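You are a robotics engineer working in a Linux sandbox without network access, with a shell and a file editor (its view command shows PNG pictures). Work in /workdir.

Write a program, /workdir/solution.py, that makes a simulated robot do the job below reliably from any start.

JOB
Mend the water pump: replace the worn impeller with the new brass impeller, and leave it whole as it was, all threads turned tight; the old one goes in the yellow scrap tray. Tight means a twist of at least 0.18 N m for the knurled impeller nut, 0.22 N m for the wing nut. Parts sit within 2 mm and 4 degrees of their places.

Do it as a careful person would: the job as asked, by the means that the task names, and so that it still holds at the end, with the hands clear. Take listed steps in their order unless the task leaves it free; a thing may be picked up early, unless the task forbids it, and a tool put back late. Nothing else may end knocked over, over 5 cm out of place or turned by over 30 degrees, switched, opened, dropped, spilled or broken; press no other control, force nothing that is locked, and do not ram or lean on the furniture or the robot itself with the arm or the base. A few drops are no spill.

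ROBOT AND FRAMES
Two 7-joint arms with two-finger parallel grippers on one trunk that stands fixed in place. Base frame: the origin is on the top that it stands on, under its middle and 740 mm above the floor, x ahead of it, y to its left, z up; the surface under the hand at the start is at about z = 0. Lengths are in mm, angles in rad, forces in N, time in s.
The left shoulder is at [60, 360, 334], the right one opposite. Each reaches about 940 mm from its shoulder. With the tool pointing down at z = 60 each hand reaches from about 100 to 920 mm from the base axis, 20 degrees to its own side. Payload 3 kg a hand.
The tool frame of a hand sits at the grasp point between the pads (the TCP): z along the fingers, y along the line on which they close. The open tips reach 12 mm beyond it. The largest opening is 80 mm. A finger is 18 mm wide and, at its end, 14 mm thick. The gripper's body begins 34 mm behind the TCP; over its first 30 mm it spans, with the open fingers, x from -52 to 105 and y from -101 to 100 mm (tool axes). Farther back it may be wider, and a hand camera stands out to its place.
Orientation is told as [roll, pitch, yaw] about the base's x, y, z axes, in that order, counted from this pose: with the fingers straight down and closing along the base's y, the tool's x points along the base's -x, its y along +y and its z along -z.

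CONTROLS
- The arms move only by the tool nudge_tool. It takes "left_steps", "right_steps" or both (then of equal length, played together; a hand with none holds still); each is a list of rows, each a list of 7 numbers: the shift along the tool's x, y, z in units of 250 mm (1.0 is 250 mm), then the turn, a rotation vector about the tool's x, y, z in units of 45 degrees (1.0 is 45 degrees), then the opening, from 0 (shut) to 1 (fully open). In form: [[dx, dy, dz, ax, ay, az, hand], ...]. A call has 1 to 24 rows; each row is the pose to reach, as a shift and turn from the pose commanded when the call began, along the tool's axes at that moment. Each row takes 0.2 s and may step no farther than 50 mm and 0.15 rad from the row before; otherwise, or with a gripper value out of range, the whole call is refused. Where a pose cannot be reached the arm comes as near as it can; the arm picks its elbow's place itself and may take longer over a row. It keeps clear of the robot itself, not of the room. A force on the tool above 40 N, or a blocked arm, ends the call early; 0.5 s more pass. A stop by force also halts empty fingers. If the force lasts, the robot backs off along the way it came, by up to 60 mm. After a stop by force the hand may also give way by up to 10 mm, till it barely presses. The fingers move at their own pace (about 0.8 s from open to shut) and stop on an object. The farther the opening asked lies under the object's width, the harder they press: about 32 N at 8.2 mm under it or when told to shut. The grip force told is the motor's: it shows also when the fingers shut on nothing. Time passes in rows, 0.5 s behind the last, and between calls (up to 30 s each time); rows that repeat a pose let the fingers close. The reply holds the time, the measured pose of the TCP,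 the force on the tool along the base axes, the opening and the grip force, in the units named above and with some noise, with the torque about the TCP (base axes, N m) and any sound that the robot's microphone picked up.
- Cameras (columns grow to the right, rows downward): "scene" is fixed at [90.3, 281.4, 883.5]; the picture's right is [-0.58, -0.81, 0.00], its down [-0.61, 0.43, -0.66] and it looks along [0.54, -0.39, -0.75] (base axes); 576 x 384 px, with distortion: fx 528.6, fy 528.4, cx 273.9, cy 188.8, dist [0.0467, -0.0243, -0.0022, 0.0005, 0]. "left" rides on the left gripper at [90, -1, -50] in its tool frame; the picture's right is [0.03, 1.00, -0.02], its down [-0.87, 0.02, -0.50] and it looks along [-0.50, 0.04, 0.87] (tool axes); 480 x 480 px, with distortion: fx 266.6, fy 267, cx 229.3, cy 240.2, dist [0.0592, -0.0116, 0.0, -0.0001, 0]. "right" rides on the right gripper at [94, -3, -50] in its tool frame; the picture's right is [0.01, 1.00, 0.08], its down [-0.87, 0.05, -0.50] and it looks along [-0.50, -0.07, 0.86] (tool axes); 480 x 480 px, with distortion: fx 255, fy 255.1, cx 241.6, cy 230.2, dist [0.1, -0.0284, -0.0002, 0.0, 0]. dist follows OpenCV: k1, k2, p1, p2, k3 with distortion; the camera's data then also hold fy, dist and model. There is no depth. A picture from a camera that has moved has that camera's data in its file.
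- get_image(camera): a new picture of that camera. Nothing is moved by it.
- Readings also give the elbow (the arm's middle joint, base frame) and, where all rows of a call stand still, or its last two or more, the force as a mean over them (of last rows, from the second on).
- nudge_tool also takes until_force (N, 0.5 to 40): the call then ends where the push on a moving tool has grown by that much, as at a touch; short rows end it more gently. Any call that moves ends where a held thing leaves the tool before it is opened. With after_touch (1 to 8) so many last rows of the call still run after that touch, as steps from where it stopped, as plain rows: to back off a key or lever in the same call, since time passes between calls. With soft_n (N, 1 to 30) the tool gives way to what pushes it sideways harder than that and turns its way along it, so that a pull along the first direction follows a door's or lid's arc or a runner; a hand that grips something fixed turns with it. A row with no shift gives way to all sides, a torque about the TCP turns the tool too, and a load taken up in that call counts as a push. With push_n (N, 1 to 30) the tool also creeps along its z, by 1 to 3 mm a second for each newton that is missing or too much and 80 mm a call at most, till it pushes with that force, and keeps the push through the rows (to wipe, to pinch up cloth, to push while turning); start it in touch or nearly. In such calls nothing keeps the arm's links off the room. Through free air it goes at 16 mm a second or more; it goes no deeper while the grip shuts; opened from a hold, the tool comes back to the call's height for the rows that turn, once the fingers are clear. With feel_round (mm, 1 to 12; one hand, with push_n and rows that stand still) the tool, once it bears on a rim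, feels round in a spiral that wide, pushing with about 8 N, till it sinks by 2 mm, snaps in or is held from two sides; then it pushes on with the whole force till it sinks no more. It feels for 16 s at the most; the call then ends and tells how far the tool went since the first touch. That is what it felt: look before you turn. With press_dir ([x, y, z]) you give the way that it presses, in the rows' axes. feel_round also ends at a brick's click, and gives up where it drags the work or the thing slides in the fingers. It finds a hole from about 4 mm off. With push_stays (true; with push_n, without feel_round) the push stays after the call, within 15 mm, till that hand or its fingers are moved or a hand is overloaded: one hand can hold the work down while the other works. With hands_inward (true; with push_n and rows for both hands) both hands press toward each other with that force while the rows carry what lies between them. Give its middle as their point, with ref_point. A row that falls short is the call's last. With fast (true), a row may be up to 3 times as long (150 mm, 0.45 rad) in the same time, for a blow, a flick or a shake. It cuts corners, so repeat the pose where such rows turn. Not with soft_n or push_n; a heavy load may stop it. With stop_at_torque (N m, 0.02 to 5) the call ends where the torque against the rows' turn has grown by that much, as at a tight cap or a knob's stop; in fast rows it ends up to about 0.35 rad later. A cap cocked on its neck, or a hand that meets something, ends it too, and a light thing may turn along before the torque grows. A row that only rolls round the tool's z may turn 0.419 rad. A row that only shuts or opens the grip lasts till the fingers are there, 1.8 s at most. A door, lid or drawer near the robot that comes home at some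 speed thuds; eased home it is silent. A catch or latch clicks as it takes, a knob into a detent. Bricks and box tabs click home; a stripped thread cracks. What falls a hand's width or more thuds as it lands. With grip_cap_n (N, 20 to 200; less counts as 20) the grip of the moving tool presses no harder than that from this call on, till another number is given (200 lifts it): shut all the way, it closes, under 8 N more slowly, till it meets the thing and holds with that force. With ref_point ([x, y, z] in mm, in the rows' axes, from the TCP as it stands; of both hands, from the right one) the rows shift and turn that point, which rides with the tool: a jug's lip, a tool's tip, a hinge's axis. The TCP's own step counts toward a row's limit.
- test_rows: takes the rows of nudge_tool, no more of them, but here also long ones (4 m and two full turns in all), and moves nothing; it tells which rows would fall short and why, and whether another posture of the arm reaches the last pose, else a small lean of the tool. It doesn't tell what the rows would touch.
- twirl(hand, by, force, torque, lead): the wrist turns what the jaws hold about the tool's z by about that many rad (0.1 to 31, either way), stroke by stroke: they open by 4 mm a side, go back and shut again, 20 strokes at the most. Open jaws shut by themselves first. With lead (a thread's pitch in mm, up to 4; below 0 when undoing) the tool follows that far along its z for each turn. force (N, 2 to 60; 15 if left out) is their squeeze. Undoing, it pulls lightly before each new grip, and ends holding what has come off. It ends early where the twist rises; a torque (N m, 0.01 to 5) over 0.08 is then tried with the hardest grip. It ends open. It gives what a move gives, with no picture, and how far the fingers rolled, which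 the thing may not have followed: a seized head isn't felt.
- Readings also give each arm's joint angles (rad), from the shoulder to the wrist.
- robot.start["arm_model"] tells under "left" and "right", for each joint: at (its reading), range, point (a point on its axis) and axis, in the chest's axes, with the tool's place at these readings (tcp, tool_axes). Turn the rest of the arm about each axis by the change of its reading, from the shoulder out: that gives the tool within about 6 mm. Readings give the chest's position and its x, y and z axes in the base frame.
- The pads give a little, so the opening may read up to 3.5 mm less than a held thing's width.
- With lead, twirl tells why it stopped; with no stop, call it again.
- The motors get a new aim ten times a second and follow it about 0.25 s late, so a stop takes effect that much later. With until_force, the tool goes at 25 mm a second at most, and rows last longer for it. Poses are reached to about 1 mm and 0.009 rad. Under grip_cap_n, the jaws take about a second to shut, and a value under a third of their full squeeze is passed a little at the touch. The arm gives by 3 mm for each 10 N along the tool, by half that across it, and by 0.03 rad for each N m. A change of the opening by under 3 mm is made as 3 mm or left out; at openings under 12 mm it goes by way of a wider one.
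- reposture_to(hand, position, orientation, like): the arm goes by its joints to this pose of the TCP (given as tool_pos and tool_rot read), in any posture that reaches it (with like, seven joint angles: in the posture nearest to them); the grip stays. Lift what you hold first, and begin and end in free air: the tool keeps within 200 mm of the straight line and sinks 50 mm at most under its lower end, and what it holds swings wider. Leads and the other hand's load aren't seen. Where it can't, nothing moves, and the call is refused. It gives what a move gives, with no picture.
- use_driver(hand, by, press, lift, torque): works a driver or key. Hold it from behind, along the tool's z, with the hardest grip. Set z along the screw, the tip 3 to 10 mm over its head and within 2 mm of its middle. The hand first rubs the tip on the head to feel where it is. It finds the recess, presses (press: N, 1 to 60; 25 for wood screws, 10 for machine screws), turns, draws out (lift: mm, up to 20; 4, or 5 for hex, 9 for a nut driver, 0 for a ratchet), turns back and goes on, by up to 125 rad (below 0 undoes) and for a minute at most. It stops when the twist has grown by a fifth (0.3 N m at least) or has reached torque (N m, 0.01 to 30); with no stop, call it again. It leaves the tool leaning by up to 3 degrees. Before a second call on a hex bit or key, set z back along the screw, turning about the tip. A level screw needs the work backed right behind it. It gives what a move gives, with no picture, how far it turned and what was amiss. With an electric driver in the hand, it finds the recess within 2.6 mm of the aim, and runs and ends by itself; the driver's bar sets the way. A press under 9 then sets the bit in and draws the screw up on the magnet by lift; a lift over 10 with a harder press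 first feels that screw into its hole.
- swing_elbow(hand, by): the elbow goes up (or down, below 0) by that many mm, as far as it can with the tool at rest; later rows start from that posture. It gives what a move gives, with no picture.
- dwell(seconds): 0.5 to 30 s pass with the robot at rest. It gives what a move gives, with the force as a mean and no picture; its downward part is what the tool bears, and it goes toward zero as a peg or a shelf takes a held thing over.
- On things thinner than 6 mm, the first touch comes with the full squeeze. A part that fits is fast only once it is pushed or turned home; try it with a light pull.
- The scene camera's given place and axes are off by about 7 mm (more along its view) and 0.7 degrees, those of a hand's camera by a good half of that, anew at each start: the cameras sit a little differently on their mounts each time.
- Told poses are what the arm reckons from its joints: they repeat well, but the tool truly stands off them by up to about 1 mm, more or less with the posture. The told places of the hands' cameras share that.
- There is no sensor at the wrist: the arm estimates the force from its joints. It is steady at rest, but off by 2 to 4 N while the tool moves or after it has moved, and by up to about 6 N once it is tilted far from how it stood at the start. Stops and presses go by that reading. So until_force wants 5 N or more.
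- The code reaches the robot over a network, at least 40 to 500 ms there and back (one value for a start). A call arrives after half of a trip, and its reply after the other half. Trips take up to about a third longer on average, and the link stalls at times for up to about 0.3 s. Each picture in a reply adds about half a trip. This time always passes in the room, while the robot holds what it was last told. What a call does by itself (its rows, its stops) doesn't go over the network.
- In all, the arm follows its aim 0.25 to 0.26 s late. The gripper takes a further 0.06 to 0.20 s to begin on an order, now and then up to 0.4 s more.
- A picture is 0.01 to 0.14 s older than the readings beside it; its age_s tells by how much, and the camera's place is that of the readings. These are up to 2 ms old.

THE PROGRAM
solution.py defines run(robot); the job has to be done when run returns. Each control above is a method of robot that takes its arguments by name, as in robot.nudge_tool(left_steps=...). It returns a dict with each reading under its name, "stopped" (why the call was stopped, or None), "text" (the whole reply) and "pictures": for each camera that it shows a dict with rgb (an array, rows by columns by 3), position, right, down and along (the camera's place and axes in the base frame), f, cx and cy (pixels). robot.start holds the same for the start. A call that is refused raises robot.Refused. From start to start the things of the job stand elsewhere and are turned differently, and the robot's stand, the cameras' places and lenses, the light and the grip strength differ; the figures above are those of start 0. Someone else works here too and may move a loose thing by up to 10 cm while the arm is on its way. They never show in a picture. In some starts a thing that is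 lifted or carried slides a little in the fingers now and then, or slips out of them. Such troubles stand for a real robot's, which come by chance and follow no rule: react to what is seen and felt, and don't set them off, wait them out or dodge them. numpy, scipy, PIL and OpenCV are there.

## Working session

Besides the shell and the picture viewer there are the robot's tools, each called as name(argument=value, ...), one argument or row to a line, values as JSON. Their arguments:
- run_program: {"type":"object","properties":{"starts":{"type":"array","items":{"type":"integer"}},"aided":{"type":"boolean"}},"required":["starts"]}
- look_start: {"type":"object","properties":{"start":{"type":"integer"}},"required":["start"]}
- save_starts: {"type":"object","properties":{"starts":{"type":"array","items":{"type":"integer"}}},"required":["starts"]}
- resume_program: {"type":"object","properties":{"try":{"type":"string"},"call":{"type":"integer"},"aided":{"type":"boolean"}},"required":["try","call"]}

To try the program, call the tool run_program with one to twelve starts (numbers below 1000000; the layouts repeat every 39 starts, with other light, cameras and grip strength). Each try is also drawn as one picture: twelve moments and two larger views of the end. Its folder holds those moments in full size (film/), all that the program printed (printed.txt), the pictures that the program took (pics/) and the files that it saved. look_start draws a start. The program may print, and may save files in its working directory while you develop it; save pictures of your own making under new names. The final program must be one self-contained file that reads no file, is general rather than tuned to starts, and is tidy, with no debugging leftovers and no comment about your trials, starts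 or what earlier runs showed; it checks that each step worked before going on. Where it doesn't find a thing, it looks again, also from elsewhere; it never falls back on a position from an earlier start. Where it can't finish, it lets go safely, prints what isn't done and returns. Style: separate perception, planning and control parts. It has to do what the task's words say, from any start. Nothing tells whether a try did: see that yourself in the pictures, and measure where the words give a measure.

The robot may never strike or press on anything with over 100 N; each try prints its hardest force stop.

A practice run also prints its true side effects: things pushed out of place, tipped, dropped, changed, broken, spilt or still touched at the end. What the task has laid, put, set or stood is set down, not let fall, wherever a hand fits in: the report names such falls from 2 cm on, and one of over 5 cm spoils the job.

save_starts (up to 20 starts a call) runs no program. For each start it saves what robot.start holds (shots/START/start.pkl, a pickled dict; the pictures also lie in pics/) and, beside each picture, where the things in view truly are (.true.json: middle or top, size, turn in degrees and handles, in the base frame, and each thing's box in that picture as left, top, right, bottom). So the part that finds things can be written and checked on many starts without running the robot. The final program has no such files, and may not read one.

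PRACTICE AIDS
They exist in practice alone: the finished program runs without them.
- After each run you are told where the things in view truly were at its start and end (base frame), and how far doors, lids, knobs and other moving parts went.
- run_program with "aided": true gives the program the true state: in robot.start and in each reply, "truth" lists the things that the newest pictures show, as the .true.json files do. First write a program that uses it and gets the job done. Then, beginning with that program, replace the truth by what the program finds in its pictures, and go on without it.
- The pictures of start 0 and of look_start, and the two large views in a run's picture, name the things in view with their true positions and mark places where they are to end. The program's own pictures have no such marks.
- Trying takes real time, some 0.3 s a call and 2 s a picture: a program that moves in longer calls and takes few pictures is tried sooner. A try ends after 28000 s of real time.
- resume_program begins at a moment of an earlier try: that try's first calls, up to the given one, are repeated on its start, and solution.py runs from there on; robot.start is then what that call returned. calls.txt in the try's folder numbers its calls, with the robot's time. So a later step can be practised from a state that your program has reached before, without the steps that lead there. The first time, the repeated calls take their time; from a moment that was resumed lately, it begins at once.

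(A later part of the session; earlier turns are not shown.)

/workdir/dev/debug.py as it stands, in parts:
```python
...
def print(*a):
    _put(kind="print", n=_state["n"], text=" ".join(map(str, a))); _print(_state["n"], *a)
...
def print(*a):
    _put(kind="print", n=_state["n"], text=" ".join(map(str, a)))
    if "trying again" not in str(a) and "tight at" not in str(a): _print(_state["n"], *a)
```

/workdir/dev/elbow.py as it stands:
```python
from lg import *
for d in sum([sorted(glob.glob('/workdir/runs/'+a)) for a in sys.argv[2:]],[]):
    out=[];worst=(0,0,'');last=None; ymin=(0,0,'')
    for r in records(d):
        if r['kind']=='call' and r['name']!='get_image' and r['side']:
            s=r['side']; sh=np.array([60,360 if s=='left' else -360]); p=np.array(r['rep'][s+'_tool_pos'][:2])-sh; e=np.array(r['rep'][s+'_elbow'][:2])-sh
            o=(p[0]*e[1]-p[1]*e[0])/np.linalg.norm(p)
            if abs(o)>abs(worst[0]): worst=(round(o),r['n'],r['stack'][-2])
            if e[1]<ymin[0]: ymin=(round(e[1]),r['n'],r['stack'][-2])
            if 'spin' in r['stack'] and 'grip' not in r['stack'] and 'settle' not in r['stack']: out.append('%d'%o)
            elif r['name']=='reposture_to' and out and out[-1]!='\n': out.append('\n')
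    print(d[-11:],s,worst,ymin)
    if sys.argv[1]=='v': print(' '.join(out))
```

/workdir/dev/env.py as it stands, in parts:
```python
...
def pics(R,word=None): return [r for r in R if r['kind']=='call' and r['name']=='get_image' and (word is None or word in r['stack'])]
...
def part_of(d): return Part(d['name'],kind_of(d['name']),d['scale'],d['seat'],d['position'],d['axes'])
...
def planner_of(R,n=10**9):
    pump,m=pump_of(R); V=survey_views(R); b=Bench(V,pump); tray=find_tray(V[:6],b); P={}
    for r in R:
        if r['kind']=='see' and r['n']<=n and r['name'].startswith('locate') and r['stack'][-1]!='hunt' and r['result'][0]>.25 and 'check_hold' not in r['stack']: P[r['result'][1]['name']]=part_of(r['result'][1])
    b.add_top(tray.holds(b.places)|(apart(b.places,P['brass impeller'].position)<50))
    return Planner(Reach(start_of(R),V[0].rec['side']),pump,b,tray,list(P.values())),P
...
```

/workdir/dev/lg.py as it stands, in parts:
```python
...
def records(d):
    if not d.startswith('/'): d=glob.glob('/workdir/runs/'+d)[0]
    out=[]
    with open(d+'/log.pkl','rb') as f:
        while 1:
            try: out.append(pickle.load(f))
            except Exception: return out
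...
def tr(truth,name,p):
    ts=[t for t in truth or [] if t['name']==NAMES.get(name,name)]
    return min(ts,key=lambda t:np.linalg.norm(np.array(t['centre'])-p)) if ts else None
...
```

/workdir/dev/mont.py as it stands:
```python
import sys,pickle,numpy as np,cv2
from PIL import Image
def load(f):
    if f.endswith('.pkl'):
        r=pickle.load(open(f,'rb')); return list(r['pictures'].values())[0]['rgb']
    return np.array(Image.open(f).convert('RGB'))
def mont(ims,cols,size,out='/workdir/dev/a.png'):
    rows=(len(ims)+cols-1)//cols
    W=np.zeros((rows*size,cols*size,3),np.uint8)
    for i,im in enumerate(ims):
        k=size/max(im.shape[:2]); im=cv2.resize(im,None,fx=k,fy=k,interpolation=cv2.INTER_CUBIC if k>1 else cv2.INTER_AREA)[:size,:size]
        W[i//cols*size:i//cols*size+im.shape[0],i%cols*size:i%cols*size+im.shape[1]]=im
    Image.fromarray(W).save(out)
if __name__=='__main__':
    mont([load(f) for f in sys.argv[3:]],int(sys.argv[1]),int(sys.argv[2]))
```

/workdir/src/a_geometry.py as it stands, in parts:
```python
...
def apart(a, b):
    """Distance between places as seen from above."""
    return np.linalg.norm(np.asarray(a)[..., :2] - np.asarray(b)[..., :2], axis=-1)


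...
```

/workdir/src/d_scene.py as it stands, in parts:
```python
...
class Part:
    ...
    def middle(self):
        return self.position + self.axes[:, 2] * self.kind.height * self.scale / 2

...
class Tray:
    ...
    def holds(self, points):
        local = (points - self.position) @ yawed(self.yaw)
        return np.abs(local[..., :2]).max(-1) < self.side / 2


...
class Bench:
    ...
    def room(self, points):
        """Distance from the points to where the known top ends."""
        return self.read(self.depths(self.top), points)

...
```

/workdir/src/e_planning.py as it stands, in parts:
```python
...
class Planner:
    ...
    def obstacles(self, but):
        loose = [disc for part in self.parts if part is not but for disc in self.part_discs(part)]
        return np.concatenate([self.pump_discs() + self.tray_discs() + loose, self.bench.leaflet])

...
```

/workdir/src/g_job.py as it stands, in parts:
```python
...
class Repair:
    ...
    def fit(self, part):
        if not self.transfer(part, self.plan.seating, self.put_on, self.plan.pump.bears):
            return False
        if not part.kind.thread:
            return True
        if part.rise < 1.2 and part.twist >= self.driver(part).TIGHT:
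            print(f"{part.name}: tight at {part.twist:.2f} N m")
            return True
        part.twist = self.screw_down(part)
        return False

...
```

View /workdir/dev/a.png

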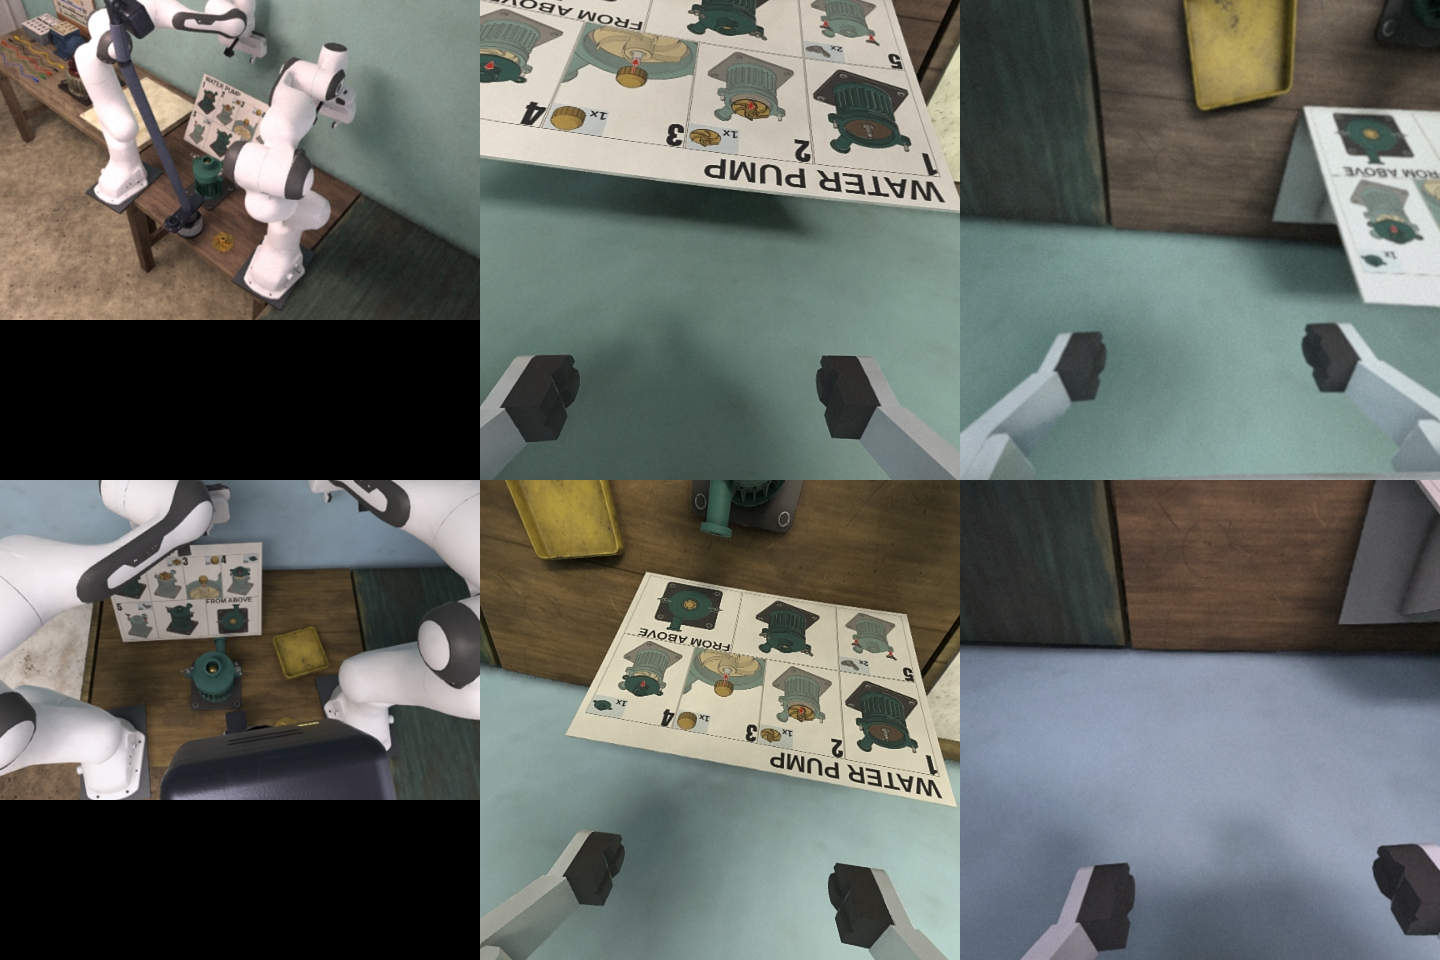

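```bash
cd /workdir/dev; cat > prints.py <<'E'
from lg import *
import collections
C=collections.Counter()
for d in sum([sorted(glob.glob('/workdir/runs/'+a)) for a in sys.argv[1:]],[]):
    try: R=records(d)
    except Exception: continue
    L=[f"{r['n']}:{r['text'].replace('; trying again','').replace('it slipped out of the fingers','SLIP')[:60]}" for r in R if r['kind']=='print' and 'tight at' not in r['text'] and r['text']!='done']
    T=[r['text'].split()[-3] for r in R if r['kind']=='print' and 'tight at' in r['text']]
    print(d.split('/')[-1],*T,*L[:7],sep=' | ')
E
python3 prints.py '02[2-57]*' | cut -c1-220; python3 elbow.py q '033*'
```

```text
022_start8
023_start8
024_start8
025_start11 | 0.46 | 1.52 | 0.43
025_start12 | 0.31 | 2.05 | 0.61 | 74:first wing nut: the arm was stopped on its way | 90:first wing nut: the arm was stopped on its way | 93:first wing nut: the arm was stopped on its way | 96:first wing nut: the arm wa
025_start13 | 0.35 | 1.61 | 2.20
025_start2 | 0.30 | 0.41 | 0.53
025_start23 | 0.30 | 0.56 | 0.84
025_start29 | 0.64 | 2.09 | 629:CRASH Setback('SLIP') ['screw_down:1243', 'grip:973', 'play:
025_start3 | 329:brass impeller: the hand cannot get at the brass impeller | 331:brass impeller: the hand cannot get at the brass impeller | 333:brass impeller: the hand cannot get at the brass impeller | 335:brass impel
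025_start32 | 4:CRASH Setback('the arm refused a move (it found no way there
025_start34 | 0.40 | 1.53 | 0.57 | 435:cover: the fingers missed it
025_start36 | 0.32 | 0.79 | 0.30
025_start4 | 0.34 | 0.76 | 0.88
025_start6 | 0.38 | 1.51 | 0.99
027_start1 | 0.44 | 1.26 | 1.25 | 613:SLIP
027_start12 | 0.37 | 508:the hand cannot get at the first wing nut | 510:the hand cannot get at the first wing nut | 512:the hand cannot get at the first wing nut | 514:the hand cannot get at the first wing nut | 516:the
027_start17 | 0.28 | 0.77 | 0.67 | 339:SLIP
027_start21 | 24:the brass impeller is not in sight | 48:the brass impeller is not in sight | 72:the brass impeller is not in sight | 72:not done: the brass impeller is not in sight
027_start25 | 0.24 | 1.31 | 0.42 | 724:SLIP
027_start29 | 0.74 | 0.85 | 0.79
027_start30 | 395:SLIP | 422:the hand cannot get at the knurled nut | 424:the hand cannot get at the knurled nut | 426:the hand cannot get at the knurled nut | 428:the hand cannot get at the knurled nut | 430:the hand ca
027_start33 | 24:the brass impeller is not in sight | 51:the brass impeller is not in sight | 78:the brass impeller is not in sight | 78:not done: the brass impeller is not in sight
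027_start38 | 0.44 | 1.20 | 1.17
027_start5 | 0.27 | 0.90 | 0.93 | 436:the fingers missed it
027_start7 | 24:the brass impeller is not in sight | 48:the brass impeller is not in sight | 72:the brass impeller is not in sight | 72:not done: the brass impeller is not in sight
027_start9 | 0.54 | 0.82 | 1.37 | 391:the arm was stopped on its way | 396:the arm was stopped on its way | 721:SLIP
033_start10 left (94, 642, 'unload_twist') (-219, 469, 'set_down')
033_start11 right (-54, 64, 'unscrew') (0, 0, '')
033_start12 right (-94, 66, 'unscrew') (-76, 66, 'unscrew')
033_start13 right (-100, 287, 'spin') (-35, 449, 'travel')
033_start21 right (99, 714, 'screw_down') (-73, 546, 'reach_to')
/033_start3 right (-99, 290, 'unscrew') (-8, 404, 'look')
033_start30 left (262, 545, 'release') (-198, 750, 'take')
033_start33 right (-78, 58, 'unscrew') (-47, 617, 'travel')
/033_start4 right (-102, 243, 'unscrew') (-29, 397, 'travel')
/033_start6 right (-100, 266, 'spin') (-29, 802, 'travel')
/033_start7 left (95, 517, 'screw_down') (-206, 393, 'release')
/033_start8 left (64, 467, 'unload_twist') (-265, 487, 'take')
```

```bash
cd /workdir/dev; cat x_drop.py; for s in 2 33 7; do python3 lg.py 032_start$s print | cut -c1-200; done; python3 lg.py 032_start2 see | grep -v "SEE hunt" | head -60 | cut -c1-170
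```

```text
def _exp(self):
    rng=np.random.default_rng(int(abs(self.robot.start['left_tool_pos'][0])*10)+int(self.robot.start['pictures']['left']['f']*100))
    done=set(); carry=Repair.carry
    def dropping(self,part,goal,clear):
        if part.name in done: return carry(self,part,goal,clear)
        done.add(part.name); arm=self.arm
        share=rng.choice([rng.uniform(0,.15),rng.uniform(.7,1),rng.uniform(.8,1)]) if part.kind.thread else rng.choice([rng.uniform(0,.06),rng.uniform(.8,1)])
        p=changed(arm.aim,z=self.level+max(0,self.hold.position[2]-25)); p[:2]+=share*(goal.position[:2]-p[:2])
        if share>.6 and part.kind.thread: p[3:5]=rng.normal(size=2)*.3
        arm.travel(arm.reach.leaned(p),p[2])
        arm.grip(arm.width+8); _print(part.name[:6],'drop at %.2f'%share)
        raise Setback('dropped')
    Repair.carry=dropping
    self.pursue(self.survey,tries=3)
    for part in (*self.wing_nuts,self.cover,self.nut):
        try: self.pursue(self.park,part,tries=9); _print('  ok')
        except GiveUp as e:
            print('  FAIL',e); self.recover()
            if part is self.cover: return
    self.pursue(self.scrap,self.worn,tries=9)
    self.look(self.plan.pump.position,420,0)
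Repair.run=_exp
125 PRINT dropped; trying again
341 PRINT   FAIL the first wing nut was not found
408 PRINT dropped; trying again
589 PRINT   FAIL the second wing nut was not found
610 PRINT dropped; trying again
786 PRINT dropped; trying again
914 PRINT dropped; trying again
974 PRINT done
97 PRINT dropped; trying again
332 PRINT it slipped out of the fingers; trying again
370 PRINT   FAIL it did not come right
504 PRINT dropped; trying again
647 PRINT   FAIL the second wing nut was not found
668 PRINT dropped; trying again
759 PRINT   FAIL the cover was not found
761 PRINT done
92 PRINT dropped; trying again
397 PRINT   FAIL it did not come right
457 PRINT dropped; trying again
483 PRINT the fingers missed the second wing nut; trying again
754 PRINT   FAIL it did not come right
774 PRINT dropped; trying again
974 PRINT dropped; trying again
1175 PRINT   FAIL the knurled nut was not found
1202 PRINT dropped; trying again
1259 PRINT done
4 SEE sight_pump {'position': array([717. , -43.1,   0.4]), 'yaw': np.float64(0.12), 'scale': np.float64(0.973792759963178)}
16 SEE measure_pump [{'position': array([722.2, -38. , -10.5]), 'yaw': np.float64(0.13561480632139097), 'scale': np.float64(0.9877393285218263)}, array([ 2.8,  0.9,  7.6,
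24 SEE measure_pump [{'position': array([721.7, -37.9, -10.9]), 'yaw': np.float64(0.13829551689682332), 'scale': np.float64(0.986539260214809)}, array([ 2.1,  1.2,  9. , 
24 SEE find_tray {'position': array([ 436.4, -228.1,  -10.9]), 'yaw': np.float64(0.5766569536004453), 'side': np.float64(142.26842365448758)}
24 SEE best_first standing brass impeller 0.58 [662.8 115.  -10.9] rise -120.8 err [-0.2 -1.  -1. ] dyaw -0.1 tilt 0/0
24 SEE best_first standing brass impeller 0.15 [ 743.2 -269.1  -10.9] rise -120.8 err [  80.2 -385.1   -1. ] dyaw 3.9 tilt 0/0
24 SEE best_first standing brass impeller 0.13 [ 309.5 -262.   -10.9] rise -120.7 err [-353.5 -378.    -1. ] dyaw -16.8 tilt 0/0
24 SEE best_first standing brass impeller 0.22 [662.7 122.5 -10.9] rise -120.7 err [-0.3  6.5 -1. ] dyaw 22.6 tilt 0/0
24 SEE best_first standing brass impeller 0.13 [ 312.7 -273.2  -10.8] rise -120.7 err [-350.3 -389.2   -0.9] dyaw -19.3 tilt 0/0
24 SEE best_first standing brass impeller 0.15 [ 745.  -268.8  -10.8] rise -120.7 err [  82.  -384.8   -1. ] dyaw -4.6 tilt 0/0
29 SEE see_on_pump on_seat first wing nut 0.52 [656.1 -47.  134.7] rise 2.4 err [ 0.1 -1.  -0.4] dyaw 0.3 tilt 0/0
113 SEE see_on_pump on_seat first wing nut 0.54 [656.2 -47.3 139. ] rise 6.7 err [ 0.2 -0.3 -1.1] dyaw 0.1 tilt 0/0
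151 SEE inspect standing first wing nut 0.25 [ 506.6 -176.4  -11. ] rise -143.4 err [-1.4 -0.4 -3.1] dyaw -4.1 tilt 0/32
151 SEE inspect lying first wing nut 0.27 [ 508.3 -175.3    1.1] rise -131.3 err [-6.  -3.9 -6.9] dyaw -83.7 tilt 127/32
158 SEE inspect standing first wing nut 0.25 [ 713.7 -235.3  -10.9] rise -143.3 err [205.7 -59.3  -3.1] dyaw -34.5 tilt 0/32
158 SEE inspect lying first wing nut 0.35 [ 696.2 -238.5   16.3] rise -116.1 err [193.8 -68.8   9. ] dyaw 9.4 tilt 122/32
164 SEE inspect on_seat first wing nut 0.09 [656.7 -46.9 133.1] rise 0.7 err [-130.3  -18.9   -2.1] dyaw -27.7 tilt 0/0
164 SEE inspect lying first wing nut 0.16 [686.  -10.  156.4] rise 24.0 err [-92.8  15.    6.9] dyaw 34.0 tilt 117/0
178 SEE inspect standing first wing nut 0.15 [ 353.1 -197.9   -6.8] rise -139.2 err [-154.9  -21.9    1. ] dyaw -13.7 tilt 0/32
178 SEE inspect lying first wing nut 0.21 [ 335.7 -206.7    7. ] rise -125.4 err [-163.9  -32.6    0.1] dyaw 47.2 tilt 120/32
201 SEE inspect standing first wing nut 0.13 [ 467.4 -145.7   -6.8] rise -139.2 err [-40.6  30.3   1.1] dyaw -74.8 tilt 0/32
201 SEE inspect lying first wing nut 0.21 [ 448.7 -124.9    6.6] rise -125.8 err [-54.9  44.6  -1.4] dyaw 4.3 tilt 127/32
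213 SEE inspect standing first wing nut 0.13 [ 653.6 -101.5  -10.9] rise -143.3 err [145.6  74.5  -3. ] dyaw 69.6 tilt 0/32
213 SEE inspect lying first wing nut 0.31 [ 655.8 -108.4   -7.7] rise -140.1 err [157.4  69.3  -8.5] dyaw 70.7 tilt 83/32
228 SEE inspect standing first wing nut 0.14 [ 403.3 -304.2   -6.8] rise -139.1 err [-104.7 -128.2    1.1] dyaw 86.4 tilt 0/32
228 SEE inspect lying first wing nut 0.20 [ 411.5 -312.8    6.4] rise -126.0 err [ -95.  -129.3   -1.9] dyaw -43.1 tilt 129/32
251 SEE inspect on_seat first wing nut 0.08 [656.1 -47.2 136.5] rise 4.1 err [-130.9  -19.2    1.4] dyaw -24.3 tilt 0/0
251 SEE inspect lying first wing nut 0.36 [739.2 -42.9 164.2] rise 31.8 err [-56.5 -13.6  14.8] dyaw 43.4 tilt 117/0
257 SEE inspect on_seat first wing nut 0.08 [656.2 -47.1 132. ] rise -0.3 err [-130.8  -19.1   -3.1] dyaw 5.6 tilt 0/0
257 SEE inspect lying first wing nut 0.22 [654.7 -53.2 143.7] rise 11.3 err [-131.4  -16.4   -5.7] dyaw -43.6 tilt 117/0
279 SEE inspect standing first wing nut 0.10 [220.3 101.7 -11. ] rise -143.4 err [-287.7  277.7   -3.1] dyaw 67.4 tilt 0/32
279 SEE inspect lying first wing nut 0.37 [219.6 106.4  -3.3] rise -135.6 err [-279.3  283.7   -8.8] dyaw 67.5 tilt 111/32
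294 SEE inspect standing first wing nut 0.14 [ 522.3 -225.9  -11. ] rise -143.4 err [ 14.3 -49.9  -3.1] dyaw -87.5 tilt 0/32
294 SEE inspect lying first wing nut 0.20 [ 512.9 -232.9   -3.2] rise -135.6 err [ 12.9 -51.1  -5. ] dyaw -84.9 tilt 89/32
309 SEE inspect on_seat first wing nut 0.08 [656.3 -47.  134.5] rise 2.1 err [-130.7  -19.    -0.6] dyaw -29.2 tilt 0/0
309 SEE inspect lying first wing nut 0.22 [710.8 -83.5 149.9] rise 17.5 err [-75.  -47.    0.1] dyaw -45.5 tilt 119/0
323 SEE inspect standing first wing nut 0.06 [425.5 160.9 -10.9] rise -143.2 err [-82.5 336.9  -3. ] dyaw -11.1 tilt 0/32
323 SEE inspect lying first wing nut 0.21 [441.2 148.6  -0.8] rise -133.2 err [-68.2 334.1  -5.1] dyaw -17.7 tilt 103/32
330 SEE inspect on_seat first wing nut 0.10 [656.  -46.9 135.4] rise 3.0 err [-131.   -18.9    0.3] dyaw -53.1 tilt 0/0
330 SEE inspect lying first wing nut 0.19 [ 737.4 -101.1  143.8] rise 11.4 err [-52.9 -63.8  -1.4] dyaw -18.9 tilt 91/0
341 SEE inspect standing first wing nut 0.28 [644.6 -46.  -10.9] rise -143.2 err [136.6 130.   -3. ] dyaw 66.8 tilt 0/32
341 SEE inspect lying first wing nut 0.35 [648.4 -50.1 -12.4] rise -144.8 err [139.  126.4  -4.7] dyaw 67.0 tilt 9/32
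350 SEE see_on_pump on_seat second wing nut 0.51 [787.  -28.9 133.7] rise 1.3 err [ 0.  -0.9 -1.4] dyaw -0.4 tilt 0/0
396 SEE see_on_pump on_seat second wing nut 0.54 [787.2 -28.9 139. ] rise 6.6 err [ 0.2 -0.9 -1.2] dyaw -0.1 tilt 0/0
434 SEE inspect standing second wing nut 0.11 [483.1  45.3 -11. ] rise -143.3 err [-4.9  1.3  0.9] dyaw -56.8 tilt 0/90
434 SEE inspect lying second wing nut 0.39 [477.8  46.2  -1.1] rise -133.5 err [-1.  -0.9 -0.7] dyaw 0.8 tilt 99/90
441 SEE inspect standing second wing nut 0.20 [ 649.8 -260.6  -10.9] rise -143.3 err [141.8 -84.6  -3. ] dyaw 60.2 tilt 0/32
441 SEE inspect lying second wing nut 0.30 [ 654.5 -238.6   -0.3] rise -132.6 err [151.7 -67.9  -8.8] dyaw 13.9 tilt 131/32
448 SEE inspect standing second wing nut 0.16 [ 683.1 -236.8  -10.9] rise -143.3 err [175.1 -60.8  -3. ] dyaw -22.1 tilt 0/32
448 SEE inspect lying second wing nut 0.32 [ 654.5 -239.5   -1.1] rise -133.5 err [152.5 -68.3  -9.3] dyaw 18.9 tilt 129/32
470 SEE inspect standing second wing nut 0.13 [222.4  57.3 -10.9] rise -143.3 err [-265.6   13.3    1. ] dyaw 31.9 tilt 0/90
470 SEE inspect lying second wing nut 0.24 [225.2  77.5  -2.7] rise -135.1 err [-254.1   35.1   -5. ] dyaw 33.8 tilt 116/90
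482 SEE inspect standing second wing nut 0.23 [ 523.9 -231.   -10.8] rise -143.2 err [ 15.9 -55.   -3. ] dyaw -88.4 tilt 0/32
482 SEE inspect lying second wing nut 0.24 [ 516.6 -235.    -3.9] rise -136.3 err [ 16.7 -53.4  -5.8] dyaw -85.9 tilt 89/32
497 SEE inspect standing second wing nut 0.15 [ 365.3 -190.9   -7.1] rise -139.5 err [-142.7  -14.9    0.8] dyaw -19.2 tilt 0/32
497 SEE inspect lying second wing nut 0.20 [ 343.5 -198.2    8.4] rise -124.0 err [-157.2  -26.1    1. ] dyaw 31.4 tilt 123/32
520 SEE inspect standing second wing nut 0.13 [ 437.5 -143.3   -6.8] rise -139.1 err [-70.5  32.7   1.1] dyaw -17.8 tilt 0/32
520 SEE inspect lying second wing nut 0.24 [ 440.9 -154.8    3.3] rise -129.1 err [-65.6  13.1  -4.2] dyaw -22.9 tilt 124/32
527 SEE inspect standing second wing nut 0.26 [ 498.9 -191.6  -11. ] rise -143.3 err [ -9.1 -15.6  -3.1] dyaw -88.3 tilt 0/32
527 SEE inspect lying second wing nut 0.30 [ 497.5 -189.4   -0.4] rise -132.8 err [-10.4 -13.4   7.5] dyaw -88.2 tilt 1/32
```

```bash
cd /workdir/dev; cat > insp2.py <<'E'
from env import *
from multiprocessing import Pool
def one(d):
    R=records(d); P=pics(R); out=[]
    if not any(r['kind']=='see' and r['stack'][-1]=='inspect' for r in R): return out
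    plan,_=planner_of(R,30); plan.parts=[]
    ob=plan.obstacles(None)
    for i,r in enumerate(R):
        if r['kind']=='see' and r['name']=='locate_lying' and r['stack'][-1]=='inspect':
            st=R[i-1]['result']; ly=r['result']; sc,p=st if st[0]>ly[0]-.06 else ly; p=part_of(p)
            Q=[q for q in P if q['n']<=r['n']][-3:]; t=tr(sum([q['rep']['truth'] for q in Q],[]),p.name,p.middle)
            e=np.linalg.norm(p.middle-t['centre']) if t else 999
            gap=(apart(ob,p.middle)-ob[:,2]).min(); room=plan.bench.room(p.middle)
            out.append((p.name[-8:],round(float(sc),2),d[-11:],r['n'],int(e),int(gap),int(room),bool(plan.tray.holds(p.middle)),p.middle.round(),int(np.degrees(p.tilt)),t and t['tilt']))
    return out
A=sum(Pool(8).map(one,sum([sorted(glob.glob('/workdir/runs/'+a)) for a in sys.argv[1:]],[])),[])
print('true, low'); [print(*a) for a in sorted(A,key=lambda a:a[1]) if a[4]<12 and a[1]<.46]
print(len([a for a in A if a[4]<12]))
print('false, high'); [print(*a) for a in sorted(A,key=lambda a:-a[1]) if a[4]>=12 and (a[1]>.3 or a[1]>.2 and a[5]>5 and a[6]>5)]
E
nproc; python3 insp2.py '028*' '032*' '033*'
```

```text
2
true, low
wing nut 0.25 /032_start2 151 3 13 107 False [ 507. -176.   -1.] 0 32
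rled nut 0.35 028_start30 645 2 85 64 False [697. 445.   9.] 0 89
wing nut 0.39 /032_start2 434 1 151 117 False [487.  43.  -3.] 99 90
impeller 0.4 032_start14 831 10 33 162 True [ 308. -166.   22.] 17 20
rled nut 0.41 033_start21 502 0 27 78 False [452. -36.  11.] 89 89
rled nut 0.43 033_start21 583 0 50 60 False [459. -10.  10.] 0 0
wing nut 0.44 /028_start0 655 0 70 106 False [464.  84.   7.] 120 123
rled nut 0.44 032_start21 597 0 36 87 False [369. -50.   9.] 0 0
wing nut 0.45 /028_start0 300 0 72 101 False [466.  87.   6.] 119 123
wing nut 0.45 /028_start0 485 0 69 105 False [463.  84.   6.] 119 123
wing nut 0.45 028_start30 169 0 17 127 False [709. 370.   7.] 92 90
wing nut 0.45 /032_start7 602 0 72 88 False [556. 154.  -0.] 122 123
141
false, high
wing nut 0.76 028_start21 387 154 -15 76 False [ 722. -219.    9.] 77 90
wing nut 0.76 /028_start5 145 182 -16 142 False [752. 385.  -1.] 80 0
wing nut 0.74 028_start21 411 150 -16 77 False [ 722. -199.    5.] 78 89
wing nut 0.73 028_start21 398 157 -16 77 False [ 722. -212.    5.] 77 90
wing nut 0.73 028_start33 280 106 -15 87 False [ 660. -218.    0.] 80 90
wing nut 0.72 028_start33 255 105 -15 88 False [ 659. -217.   -2.] 80 90
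wing nut 0.72 /028_start5 186 178 -15 152 False [742. 383.   3.] 81 0
wing nut 0.72 /028_start5 322 137 -15 152 False [741. 383.   6.] 78 90
wing nut 0.71 028_start21 343 156 -15 76 False [ 718. -230.    9.] 77 90
wing nut 0.71 028_start21 374 158 -16 76 False [ 722. -219.    5.] 79 90
wing nut 0.71 /028_start5 311 140 -15 159 False [733. 380.  10.] 77 90
wing nut 0.7 /028_start5 335 134 -14 145 False [749. 386.  11.] 79 90
wing nut 0.69 /028_start1 295 173 -14 95 False [ 711. -123.   10.] 82 90
wing nut 0.69 028_start21 181 140 -14 82 False [ 718. -183.   14.] 80 89
wing nut 0.68 /028_start0 905 138 -12 206 False [726.  36.  16.] 82 0
wing nut 0.68 /028_start0 929 132 -11 200 False [716.  40.  24.] 84 0
wing nut 0.68 /028_start0 943 129 -10 200 False [716.  41.  27.] 86 0
wing nut 0.68 028_start21 130 110 -13 111 False [ 693. -163.   10.] 85 89
wing nut 0.68 028_start30 361 58 -15 184 False [724. 302.   8.] 78 96
wing nut 0.68 /028_start5 137 177 -17 156 False [737. 380.   2.] 79 0
wing nut 0.68 /028_start5 176 179 -16 145 False [749. 385.   3.] 81 0
wing nut 0.68 /028_start5 359 135 -14 145 False [749. 386.  11.] 80 90
wing nut 0.67 /028_start0 916 136 -11 200 False [712.  41.  21.] 84 0
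wing nut 0.67 028_start21 119 124 -13 95 False [ 706. -170.   14.] 84 89
wing nut 0.67 028_start21 168 140 -15 82 False [ 717. -185.    9.] 81 89
wing nut 0.67 028_start21 191 126 -13 95 False [ 707. -170.   18.] 83 89
wing nut 0.67 028_start21 354 152 -14 76 False [ 718. -232.   13.] 78 90
wing nut 0.67 /028_start5 166 178 -15 145 False [750. 385.   4.] 80 0
wing nut 0.67 /028_start5 197 178 -15 140 False [753. 385.   3.] 81 0
wing nut 0.66 /028_start0 884 135 -12 209 False [730.  33.  18.] 82 0
wing nut 0.66 /028_start0 895 138 -12 206 False [723.  37.  17.] 81 0
wing nut 0.66 /028_start1 318 169 -13 97 False [ 708. -122.   16.] 84 90
wing nut 0.66 028_start33 267 104 -14 94 False [ 654. -210.    2.] 81 90
wing nut 0.66 /028_start5 371 136 -15 152 False [742. 384.   6.] 85 90
wing nut 0.65 /028_start0 874 139 -13 209 False [727.  34.  15.] 79 0
wing nut 0.65 028_start21 154 124 -14 97 False [ 705. -171.    6.] 83 89
wing nut 0.65 /028_start5 347 135 -14 145 False [748. 386.  11.] 80 90
wing nut 0.65 /028_start7 240 142 -14 78 False [740.  97.   6.] 85 0
wing nut 0.64 /028_start1 328 170 -13 97 False [ 709. -122.   14.] 85 90
wing nut 0.64 /028_start1 338 171 -13 94 False [ 710. -122.   14.] 86 90
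wing nut 0.63 /028_start1 282 176 -14 95 False [ 712. -123.    7.] 83 90
wing nut 0.63 /028_start1 308 171 -13 94 False [ 711. -122.   13.] 89 90
wing nut 0.63 028_start21 140 121 -14 100 False [ 703. -169.    6.] 82 89
wing nut 0.63 028_start30 381 61 -14 182 False [723. 298.   8.] 80 96
wing nut 0.63 /028_start5 155 178 -16 150 False [744. 383.   4.] 80 0
rled nut 0.62 028_start21 654 175 -61 120 False [ 677. -208.  154.] 1 89
wing nut 0.62 /028_start7 277 142 -14 78 False [741.  96.   2.] 85 0
wing nut 0.61 /028_start1 349 168 -12 94 False [ 712. -121.   17.] 90 90
wing nut 0.61 028_start30 409 67 -12 178 False [720. 292.  16.] 79 96
wing nut 0.61 /028_start7 254 142 -14 78 False [741.  96.   2.] 84 0
wing nut 0.6 /028_start7 264 147 -13 77 False [749.  90.   7.] 88 0
wing nut 0.59 028_start21 363 156 -15 76 False [ 718. -230.    9.] 79 90
rled nut 0.59 028_start30 665 219 -60 146 False [768. 289. 152.] 0 89
wing nut 0.58 028_start30 371 69 -11 177 False [719. 289.  12.] 82 96
wing nut 0.57 028_start30 390 66 -12 180 False [720. 293.   8.] 81 96
wing nut 0.57 028_start30 400 62 -15 182 False [724. 298.  11.] 92 96
wing nut 0.57 /028_start7 227 144 -13 76 False [743.  95.  11.] 87 0
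wing nut 0.52 028_start30 349 51 -15 187 False [729. 312.   4.] 83 96
rled nut 0.49 032_start28 592 243 -60 120 False [746. 279. 144.] 1 89
cover 0.47 032_start33 715 212 -58 116 False [ 625. -244.  149.] 0 133
cover 0.44 /028_start0 998 1203 -57 177 False [705.  -4. 152.] 0 0
cover 0.44 /028_start0 1122 1203 -57 177 False [704.  -4. 152.] 0 0
cover 0.44 028_start33 564 882 -59 118 False [ 625. -244.  149.] 0 132
cover 0.44 028_start33 764 882 -59 118 False [ 625. -244.  148.] 0 132
cover 0.43 /028_start0 1060 1202 -57 177 False [704.  -4. 152.] 0 0
cover 0.43 /028_start0 1091 1203 -57 177 False [704.  -5. 152.] 0 0
cover 0.43 /028_start0 1153 1203 -57 177 False [704.  -4. 152.] 0 0
cover 0.43 028_start33 688 882 -58 118 False [ 624. -244.  148.] 0 132
wing nut 0.43 /028_start7 214 151 -12 78 False [756.  84.   7.] 90 0
cover 0.42 /028_start0 1029 1203 -57 177 False [704.  -4. 152.] 0 0
cover 0.42 /028_start0 1184 1202 -57 177 False [704.  -4. 152.] 0 0
cover 0.42 028_start12 485 1243 -59 116 False [ 616. -293.  152.] 0 132
cover 0.42 028_start33 595 882 -58 118 False [ 624. -244.  149.] 0 132
cover 0.42 028_start33 626 882 -58 118 False [ 624. -244.  148.] 0 132
cover 0.42 028_start33 657 882 -58 118 False [ 624. -244.  148.] 0 132
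cover 0.41 028_start33 733 882 -59 118 False [ 624. -244.  148.] 0 132
cover 0.4 028_start33 719 882 -58 118 False [ 624. -244.  149.] 0 132
wing nut 0.38 /032_start7 184 230 5 0 False [ 653. -164.    7.] 129 123
wing nut 0.38 /032_start7 225 230 5 0 False [ 653. -164.    8.] 129 123
rled nut 0.37 028_start21 643 273 4 7 False [ 451. -305.   13.] 81 89
wing nut 0.37 /032_start2 279 398 321 0 False [229. 108.  -7.] 111 32
wing nut 0.37 032_start33 628 384 5 0 False [ 339. -420.    2.] 108 93
wing nut 0.37 /032_start7 371 230 5 0 False [ 653. -164.    6.] 129 123
rled nut 0.37 /032_start7 1087 755 121 47 False [277.   4.  -1.] 4 0
wing nut 0.36 /028_start0 399 218 7 130 False [627. -66.   5.] 106 0
wing nut 0.36 032_start14 198 303 0 0 False [ 497. -433.   15.] 128 0
wing nut 0.36 /032_start2 251 59 -47 102 False [731. -42. 160.] 116 0
wing nut 0.36 /032_start2 564 262 3 0 False [ 762. -241.    5.] 130 32
wing nut 0.36 032_start33 527 14 2 115 False [ 627. -166.   -3.] 174 93
rled nut 0.36 033_start21 540 224 130 27 False [237. -37.   6.] 1 0
wing nut 0.35 /032_start2 158 205 2 0 False [ 702. -245.   11.] 122 32
wing nut 0.35 /032_start2 341 187 -3 174 False [647. -50.  -3.] 8 32
rled nut 0.34 028_start30 620 233 -28 112 False [800. 282. 146.] 130 89
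wing nut 0.33 /028_start0 244 170 -14 172 False [632.  47.   6.] 129 123
wing nut 0.33 /028_start0 633 321 2 0 False [ 513. -233.   17.] 126 123
wing nut 0.33 /028_start0 736 311 4 5 False [ 476. -221.    9.] 102 123
cover 0.33 028_start12 524 1243 -59 116 False [ 616. -293.  152.] 0 132
wing nut 0.33 /032_start2 549 61 2 136 True [ 457. -142.    5.] 91 32
rled nut 0.33 033_start21 487 214 129 27 False [237. -37.   7.] 5 89
wing nut 0.32 /028_start0 256 203 0 147 False [634. -49.  13.] 10 0
wing nut 0.32 /028_start0 333 181 -14 172 False [632.  47.   8.] 127 90
wing nut 0.32 /028_start0 387 173 -13 170 False [632.  48.   6.] 129 123
wing nut 0.32 /028_start0 448 309 4 0 False [ 513. -221.   12.] 91 123
wing nut 0.32 /028_start0 518 179 -13 170 False [631.  47.   7.] 113 90
wing nut 0.32 /028_start0 575 259 214 0 False [209. 129.   9.] 113 123
wing nut 0.32 028_start12 192 163 -7 148 False [ 553. -321.    5.] 86 90
wing nut 0.32 /032_start0 403 338 4 7 False [ 571. -201.    9.] 0 0
wing nut 0.32 /032_start2 448 167 4 0 False [ 660. -244.   -7.] 128 32
wing nut 0.31 /028_start0 441 98 67 165 False [549.  36.   5.] 123 123
wing nut 0.31 /028_start0 587 171 -13 170 False [632.  48.   5.] 128 123
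wing nut 0.31 /028_start0 620 98 67 165 False [549.  35.   8.] 124 123
wing nut 0.31 /028_start0 627 316 4 0 False [ 469. -232.   10.] 113 123
wing nut 0.31 /028_start0 765 104 16 202 True [457. -15.   8.] 122 123
rled nut 0.31 028_start30 632 193 -27 177 False [742. 310. 145.] 132 89
wing nut 0.31 /032_start2 213 172 -12 129 False [ 665. -107.   -6.] 82 32
wing nut 0.31 /032_start2 575 168 -8 127 False [ 664. -111.    2.] 100 32
wing nut 0.29 028_start33 185 176 75 75 False [570. -83.  -3.] 96 123
wing nut 0.28 /028_start1 129 430 106 105 False [384. -61.  -1.] 123 90
wing nut 0.27 /032_start0 346 211 16 202 True [456. -15.   9.] 121 0
rled nut 0.26 /032_start7 1166 795 104 143 False [477.  82.  -2.] 83 0
wing nut 0.24 /032_start2 520 67 14 112 True [ 442. -163.   -2.] 123 32
wing nut 0.23 /032_start0 438 114 9 193 False [613.  21.  10.] 108 0
wing nut 0.23 032_start33 601 49 40 112 False [ 584. -120.    3.] 115 93
rled nut 0.22 /032_start7 1000 820 126 86 False [492. 142.  -1.] 45 0
```

```bash
cd /workdir/dev; python3 lg.py 032_start7 92 760 | grep -E "SEE inspect lying|seize/grip|put_aside/lower|release/grip|PRINT" | cut -c1-190 | head -70
```

```text
92 PRINT dropped; trying again
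118 SEE inspect lying first wing nut 0.51 [511.9 186.9   6.1] rise -147.9 err [0.1 1.1 0.3] dyaw -2.5 tilt 121/123
125 t275 bring_out/seize/grip [509.1 197.1   7.6] -0.004 -0.398 -1.278 F[ 1.  0. -1.] Mz-0.17 w40.6 g38  
132 t294 bring_out/put_aside/lower [504.8  12.8  10.6] -0.002 0.602 0.783 F[-1.  2. -1.] Mz0.25 w40.6 g38 HELD [1.3 0.  7.7] tilt 66 stopped in row 12 (left hand): TOUCH
133 t295 put_aside/release/grip [504.8  12.8  10.5] -0.002 0.602 0.783 F[-1.  1. -1.] Mz0.23 w52.8 g0 HELD [ 7.8 -0.  18.1] tilt 123 
157 SEE inspect lying first wing nut 0.52 [499.9   7.5   5.5] rise -148.5 err [ 0.3 -0.3 -0.5] dyaw -0.6 tilt 123/123
164 t383 bring_out/seize/grip [492.4  -0.9   5.2] 0.002 -0.024 0.794 F[-2.  1.  0.] Mz-0.08 w41.0 g38  
167 t390 bring_out/put_aside/lower [504.8  13.    7.8] -0.002 0.595 0.785 F[ 0.  1. -1.] Mz-0.06 w41.0 g38 HELD [-1.6 -0.1  4.7] tilt 88 stopped in row 12 (left hand): TOUCH
168 t391 put_aside/release/grip [504.9  13.    7.8] -0.002 0.595 0.785 F[ 0.  0. -2.] Mz-0.06 w52.8 g0 HELD [ 1.4 -0.1 10.4] tilt 123 
184 SEE inspect lying first wing nut 0.38 [ 648.1 -156.8   14.3] rise -139.8 err [ 153.4 -171.6    7.2] dyaw 84.2 tilt 129/123
198 SEE inspect lying first wing nut 0.50 [506.6  14.9   5.7] rise -148.3 err [-0.1  0.2 -0.4] dyaw 0.5 tilt 123/123
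205 t501 bring_out/seize/grip [499.4   7.2   5.2] 0.000 -0.026 0.794 F[-2. -0. -1.] Mz-0.04 w41.0 g38  
208 t508 bring_out/put_aside/lower [504.5  12.4   7.7] 0.000 0.604 0.784 F[-2.  2. -0.] Mz0.16 w41.0 g38 HELD [-1.   0.1  5. ] tilt 86 stopped in row 11 (left hand): TOUCH
209 t509 put_aside/release/grip [504.5  12.4   7.7] 0.000 0.604 0.784 F[-2.  2. -0.] Mz0.15 w52.8 g0 HELD [ 2.   0.1 10.7] tilt 123 
225 SEE inspect lying first wing nut 0.38 [ 647.8 -156.9   15.6] rise -138.4 err [ 154.1 -170.6    8.4] dyaw 84.5 tilt 130/123
239 SEE inspect lying first wing nut 0.55 [505.5  13.4   6.1] rise -148.0 err [-0.4 -0.4  0.4] dyaw -2.7 tilt 121/123
246 t618 bring_out/seize/grip [497.7   5.9   5.3] 0.002 -0.025 0.775 F[-1. -1. -0.] Mz-0.12 w41.0 g38  
249 t625 bring_out/put_aside/lower [504.   13.1   7.8] -0.004 0.599 0.780 F[-1.  2. -0.] Mz0.05 w41.0 g38 HELD [-1.5 -0.1  4.8] tilt 87 stopped in row 12 (left hand): TOUCH
250 t626 put_aside/release/grip [504.   13.    7.9] -0.004 0.599 0.780 F[-0.  2. -1.] Mz0.07 w52.8 g0 HELD [ 1.4  0.  10.5] tilt 123 
274 SEE inspect lying first wing nut 0.49 [505.6  15.    5.2] rise -148.8 err [-0.2  0.3 -0.7] dyaw -0.8 tilt 122/123
281 t721 bring_out/seize/grip [497.8   7.6   5.3] 0.002 -0.023 0.775 F[-1.  0.  1.] Mz-0.1 w41.0 g38  
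284 t729 bring_out/put_aside/lower [503.8  13.4   7.9] -0.001 0.602 0.785 F[ 1.  3. -1.] Mz-0.1 w41.0 g38 HELD [-1.5 -0.4  4.9] tilt 87 stopped in row 12 (left hand): TOUCH
285 t730 put_aside/release/grip [503.8  13.3   7.9] -0.001 0.602 0.785 F[ 1.  3. -1.] Mz-0.06 w52.8 g0 HELD [ 1.4 -0.3 10.6] tilt 123 
309 SEE inspect lying first wing nut 0.55 [505.5  14.9   6.1] rise -147.9 err [ 0.   0.2 -0.1] dyaw 0.3 tilt 124/123
316 t822 bring_out/seize/grip [498.4   7.2   5.2] -0.002 -0.026 0.798 F[-0.  1. -0.] Mz0.04 w41.0 g39  
319 t830 bring_out/put_aside/lower [504.7  12.5   7.8] 0.003 0.600 0.791 F[-1.  1.  0.] Mz-0.05 w41.0 g38 HELD [-0.8  0.1  5.2] tilt 87 stopped in row 13 (left hand): TOUCH
320 t831 put_aside/release/grip [504.7  12.5   7.9] 0.003 0.600 0.791 F[-0.  0. -1.] Mz-0.03 w52.8 g0 HELD [ 2.1  0.2 11. ] tilt 123 
344 SEE inspect lying first wing nut 0.49 [505.8  13.8   5.6] rise -148.4 err [ 0.1  0.  -0.2] dyaw 1.7 tilt 121/123
351 t925 bring_out/seize/grip [498.3   6.4   5. ] 0.000 -0.026 0.791 F[-0. -2.  0.] Mz0.01 w41.0 g38  
354 t932 bring_out/put_aside/lower [503.7  13.    7.9] -0.002 0.599 0.780 F[-1. -0. -1.] Mz0.04 w41.0 g38 HELD [-1.8 -0.2  4.7] tilt 87 stopped in row 12 (left hand): TOUCH
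355 t934 put_aside/release/grip [503.8  13.    7.9] -0.002 0.599 0.780 F[-1. -0. -1.] Mz0.02 w52.8 g0 HELD [ 1.3 -0.2 10.4] tilt 123 
371 SEE inspect lying first wing nut 0.37 [ 648.  -156.8   13.2] rise -140.8 err [ 154.  -171.8    6. ] dyaw 84.4 tilt 130/123
385 SEE inspect lying first wing nut 0.50 [505.3  14.1   5.7] rise -148.4 err [-0.6 -0.6 -0.1] dyaw 1.7 tilt 121/123
392 t1046 bring_out/seize/grip [498.    6.2   5. ] 0.000 -0.023 0.772 F[-1.  1.  2.] Mz-0.07 w41.0 g38  
395 t1054 bring_out/put_aside/lower [504.1  12.6   7.9] -0.003 0.597 0.782 F[-1.  2. -1.] Mz0.15 w41.0 g38 HELD [-1.8  0.4  4.7] tilt 87 stopped in row 12 (left hand): TOUCH
396 t1054 put_aside/release/grip [504.1  12.6   7.9] -0.003 0.597 0.782 F[-1.  1. -1.] Mz0.16 w52.8 g0 HELD [ 1.2  0.4 10.4] tilt 123 
397 PRINT   FAIL it did not come right
452 t1178 take/seize/grip [787.4  70.9 176.1] 0.004 0.005 -0.370 F[-1.  0.  2.] Mz-0.14 w17.0 g38  
457 PRINT dropped; trying again
478 SEE inspect lying second wing nut 0.65 [727.8 104.7 176.2] rise 22.2 err [-0.2 -0.3 -1. ] dyaw 0.2 tilt 180/180
483 t1260 bring_out/seize/grip [727.7 101.3 169.7] 0.000 -0.400 -1.787 F[-0.  0. -1.] Mz0.0 w0.0 g29  heard: thud
483 PRINT the fingers missed the second wing nut; trying again
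505 SEE inspect lying second wing nut 0.09 [647.4 -62.9  10.3] rise -143.7 err [157.  -76.3   5.5] dyaw -80.4 tilt 115/123
528 SEE inspect lying second wing nut 0.48 [505.5  14.1   5.8] rise -148.2 err [-0.1 -0.7 -0.1] dyaw 3.1 tilt 122/123
535 t1420 bring_out/seize/grip [497.7   6.5   6.2] 0.000 -0.152 0.803 F[-0. -0. -0.] Mz-0.06 w41.0 g38  
542 t1436 bring_out/put_aside/lower [564.9 162.8  10. ] -0.005 0.850 0.785 F[-1.  2. -0.] Mz0.0 w41.0 g38 HELD [-1.1  0.1  6.3] tilt 66 stopped in row 12 (left hand): TOUCH
543 t1438 put_aside/release/grip [564.9 162.8   9.9] -0.005 0.850 0.785 F[-1.  2. -1.] Mz0.0 w52.8 g0 HELD [ 2.2  0.9 17.5] tilt 123 
567 SEE inspect lying second wing nut 0.49 [560.6 159.1   5.7] rise -148.3 err [-0.2 -0.6 -0. ] dyaw -2.7 tilt 121/123
574 t1530 bring_out/seize/grip [553.1 151.3   5.2] 0.002 -0.021 0.780 F[-1. -1. -0.] Mz-0.04 w41.0 g38  
577 t1538 bring_out/put_aside/lower [564.1 162.9   8.4] -0.005 0.843 0.782 F[-2.  1. -1.] Mz0.19 w41.0 g38 HELD [-1.4  0.2  5. ] tilt 74 stopped in row 12 (left hand): TOUCH
578 t1539 put_aside/release/grip [564.1 162.9   8.4] -0.005 0.843 0.782 F[-2.  1. -1.] Mz0.21 w52.8 g0 HELD [ 1.7 -0.5 14.6] tilt 123 
602 SEE inspect lying second wing nut 0.45 [562.8 161.2   5.6] rise -148.4 err [ 0.2  0.4 -0.4] dyaw 0.1 tilt 122/123
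609 t1632 bring_out/seize/grip [555.3 153.5   5.2] -0.002 -0.028 0.806 F[-1.  0. -0.] Mz-0.05 w41.0 g38  
612 t1640 bring_out/put_aside/lower [564.3 162.1   7.8] -0.009 0.843 0.780 F[ 1.  2. -3.] Mz0.0 w41.0 g38 HELD [-0.8  0.2  4.9] tilt 77 stopped in row 13 (left hand): TOUCH
613 t1642 put_aside/release/grip [564.3 162.    7.7] 0.006 0.841 0.791 F[-0.  2. -2.] Mz0.11 w52.8 g0 HELD [ 1.5 -0.5 13.2] tilt 123 
637 SEE inspect lying second wing nut 0.55 [563.6 160.9   5.4] rise -148.6 err [-0.3  0.2 -0.3] dyaw 1.9 tilt 121/123
644 t1734 bring_out/seize/grip [555.9 153.4   5. ] 0.002 -0.022 0.772 F[ 0.  0. -0.] Mz-0.07 w41.0 g38  
647 t1742 bring_out/put_aside/lower [564.1 162.7   8.5] -0.003 0.848 0.783 F[-0.  3.  1.] Mz0.02 w41.0 g38 HELD [-1.6  0.3  5. ] tilt 74 stopped in row 12 (left hand): TOUCH
648 t1743 put_aside/release/grip [564.1 162.7   8.4] -0.003 0.848 0.783 F[0. 3. 1.] Mz0.0 w52.8 g0 HELD [ 1.6 -0.4 14.5] tilt 123 
672 SEE inspect lying second wing nut 0.49 [562.8 161.    5.8] rise -148.3 err [ 0.   0.5 -0.3] dyaw -1.6 tilt 123/123
679 t1834 bring_out/seize/grip [555.4 153.5   5.2] 0.002 -0.026 0.763 F[-1.  1.  1.] Mz-0.16 w41.0 g38  
682 t1842 bring_out/put_aside/lower [564.3 162.2   8.1] -0.002 0.854 0.784 F[-0.  0. -3.] Mz-0.01 w41.0 g38 HELD [-1.   0.1  5.1] tilt 75 stopped in row 13 (left hand): TOUCH
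683 t1843 put_aside/release/grip [564.3 162.2   8.1] -0.002 0.854 0.784 F[-0.  0. -3.] Mz-0.04 w52.8 g0 HELD [ 1.6  0.1 14.1] tilt 123 
707 SEE inspect lying second wing nut 0.47 [562.8 160.4   5.7] rise -148.3 err [ 0.1 -0.3 -0.1] dyaw -1.4 tilt 122/123
714 t1934 bring_out/seize/grip [555.3 153.4   5.3] 0.000 -0.024 0.789 F[ 0. -1.  0.] Mz-0.14 w41.0 g38  
717 t1942 bring_out/put_aside/lower [563.9 162.8   8.3] 0.000 0.847 0.787 F[-1.  2. -2.] Mz0.11 w41.0 g38 HELD [-1.5  0.1  4.8] tilt 73 stopped in row 12 (left hand): TOUCH
718 t1943 put_aside/release/grip [563.9 162.8   8.2] 0.000 0.847 0.787 F[-0.  2. -2.] Mz0.12 w52.8 g0 HELD [ 1.7 -0.6 14.3] tilt 123 
742 SEE inspect lying second wing nut 0.47 [562.1 160.6   5.6] rise -148.4 err [-0.6 -0.2 -0.3] dyaw -0.8 tilt 122/123
749 t2033 bring_out/seize/grip [554.7 152.8   5. ] 0.000 -0.024 0.789 F[-2. -1. -2.] Mz-0.01 w41.0 g38  
752 t2041 bring_out/put_aside/lower [564.5 162.    7.3] 0.000 0.850 0.787 F[-0.  2. -4.] Mz0.05 w41.0 g38 HELD [-0.8 -0.3  4. ] tilt 78 stopped in row 13 (left hand): TOUCH
```

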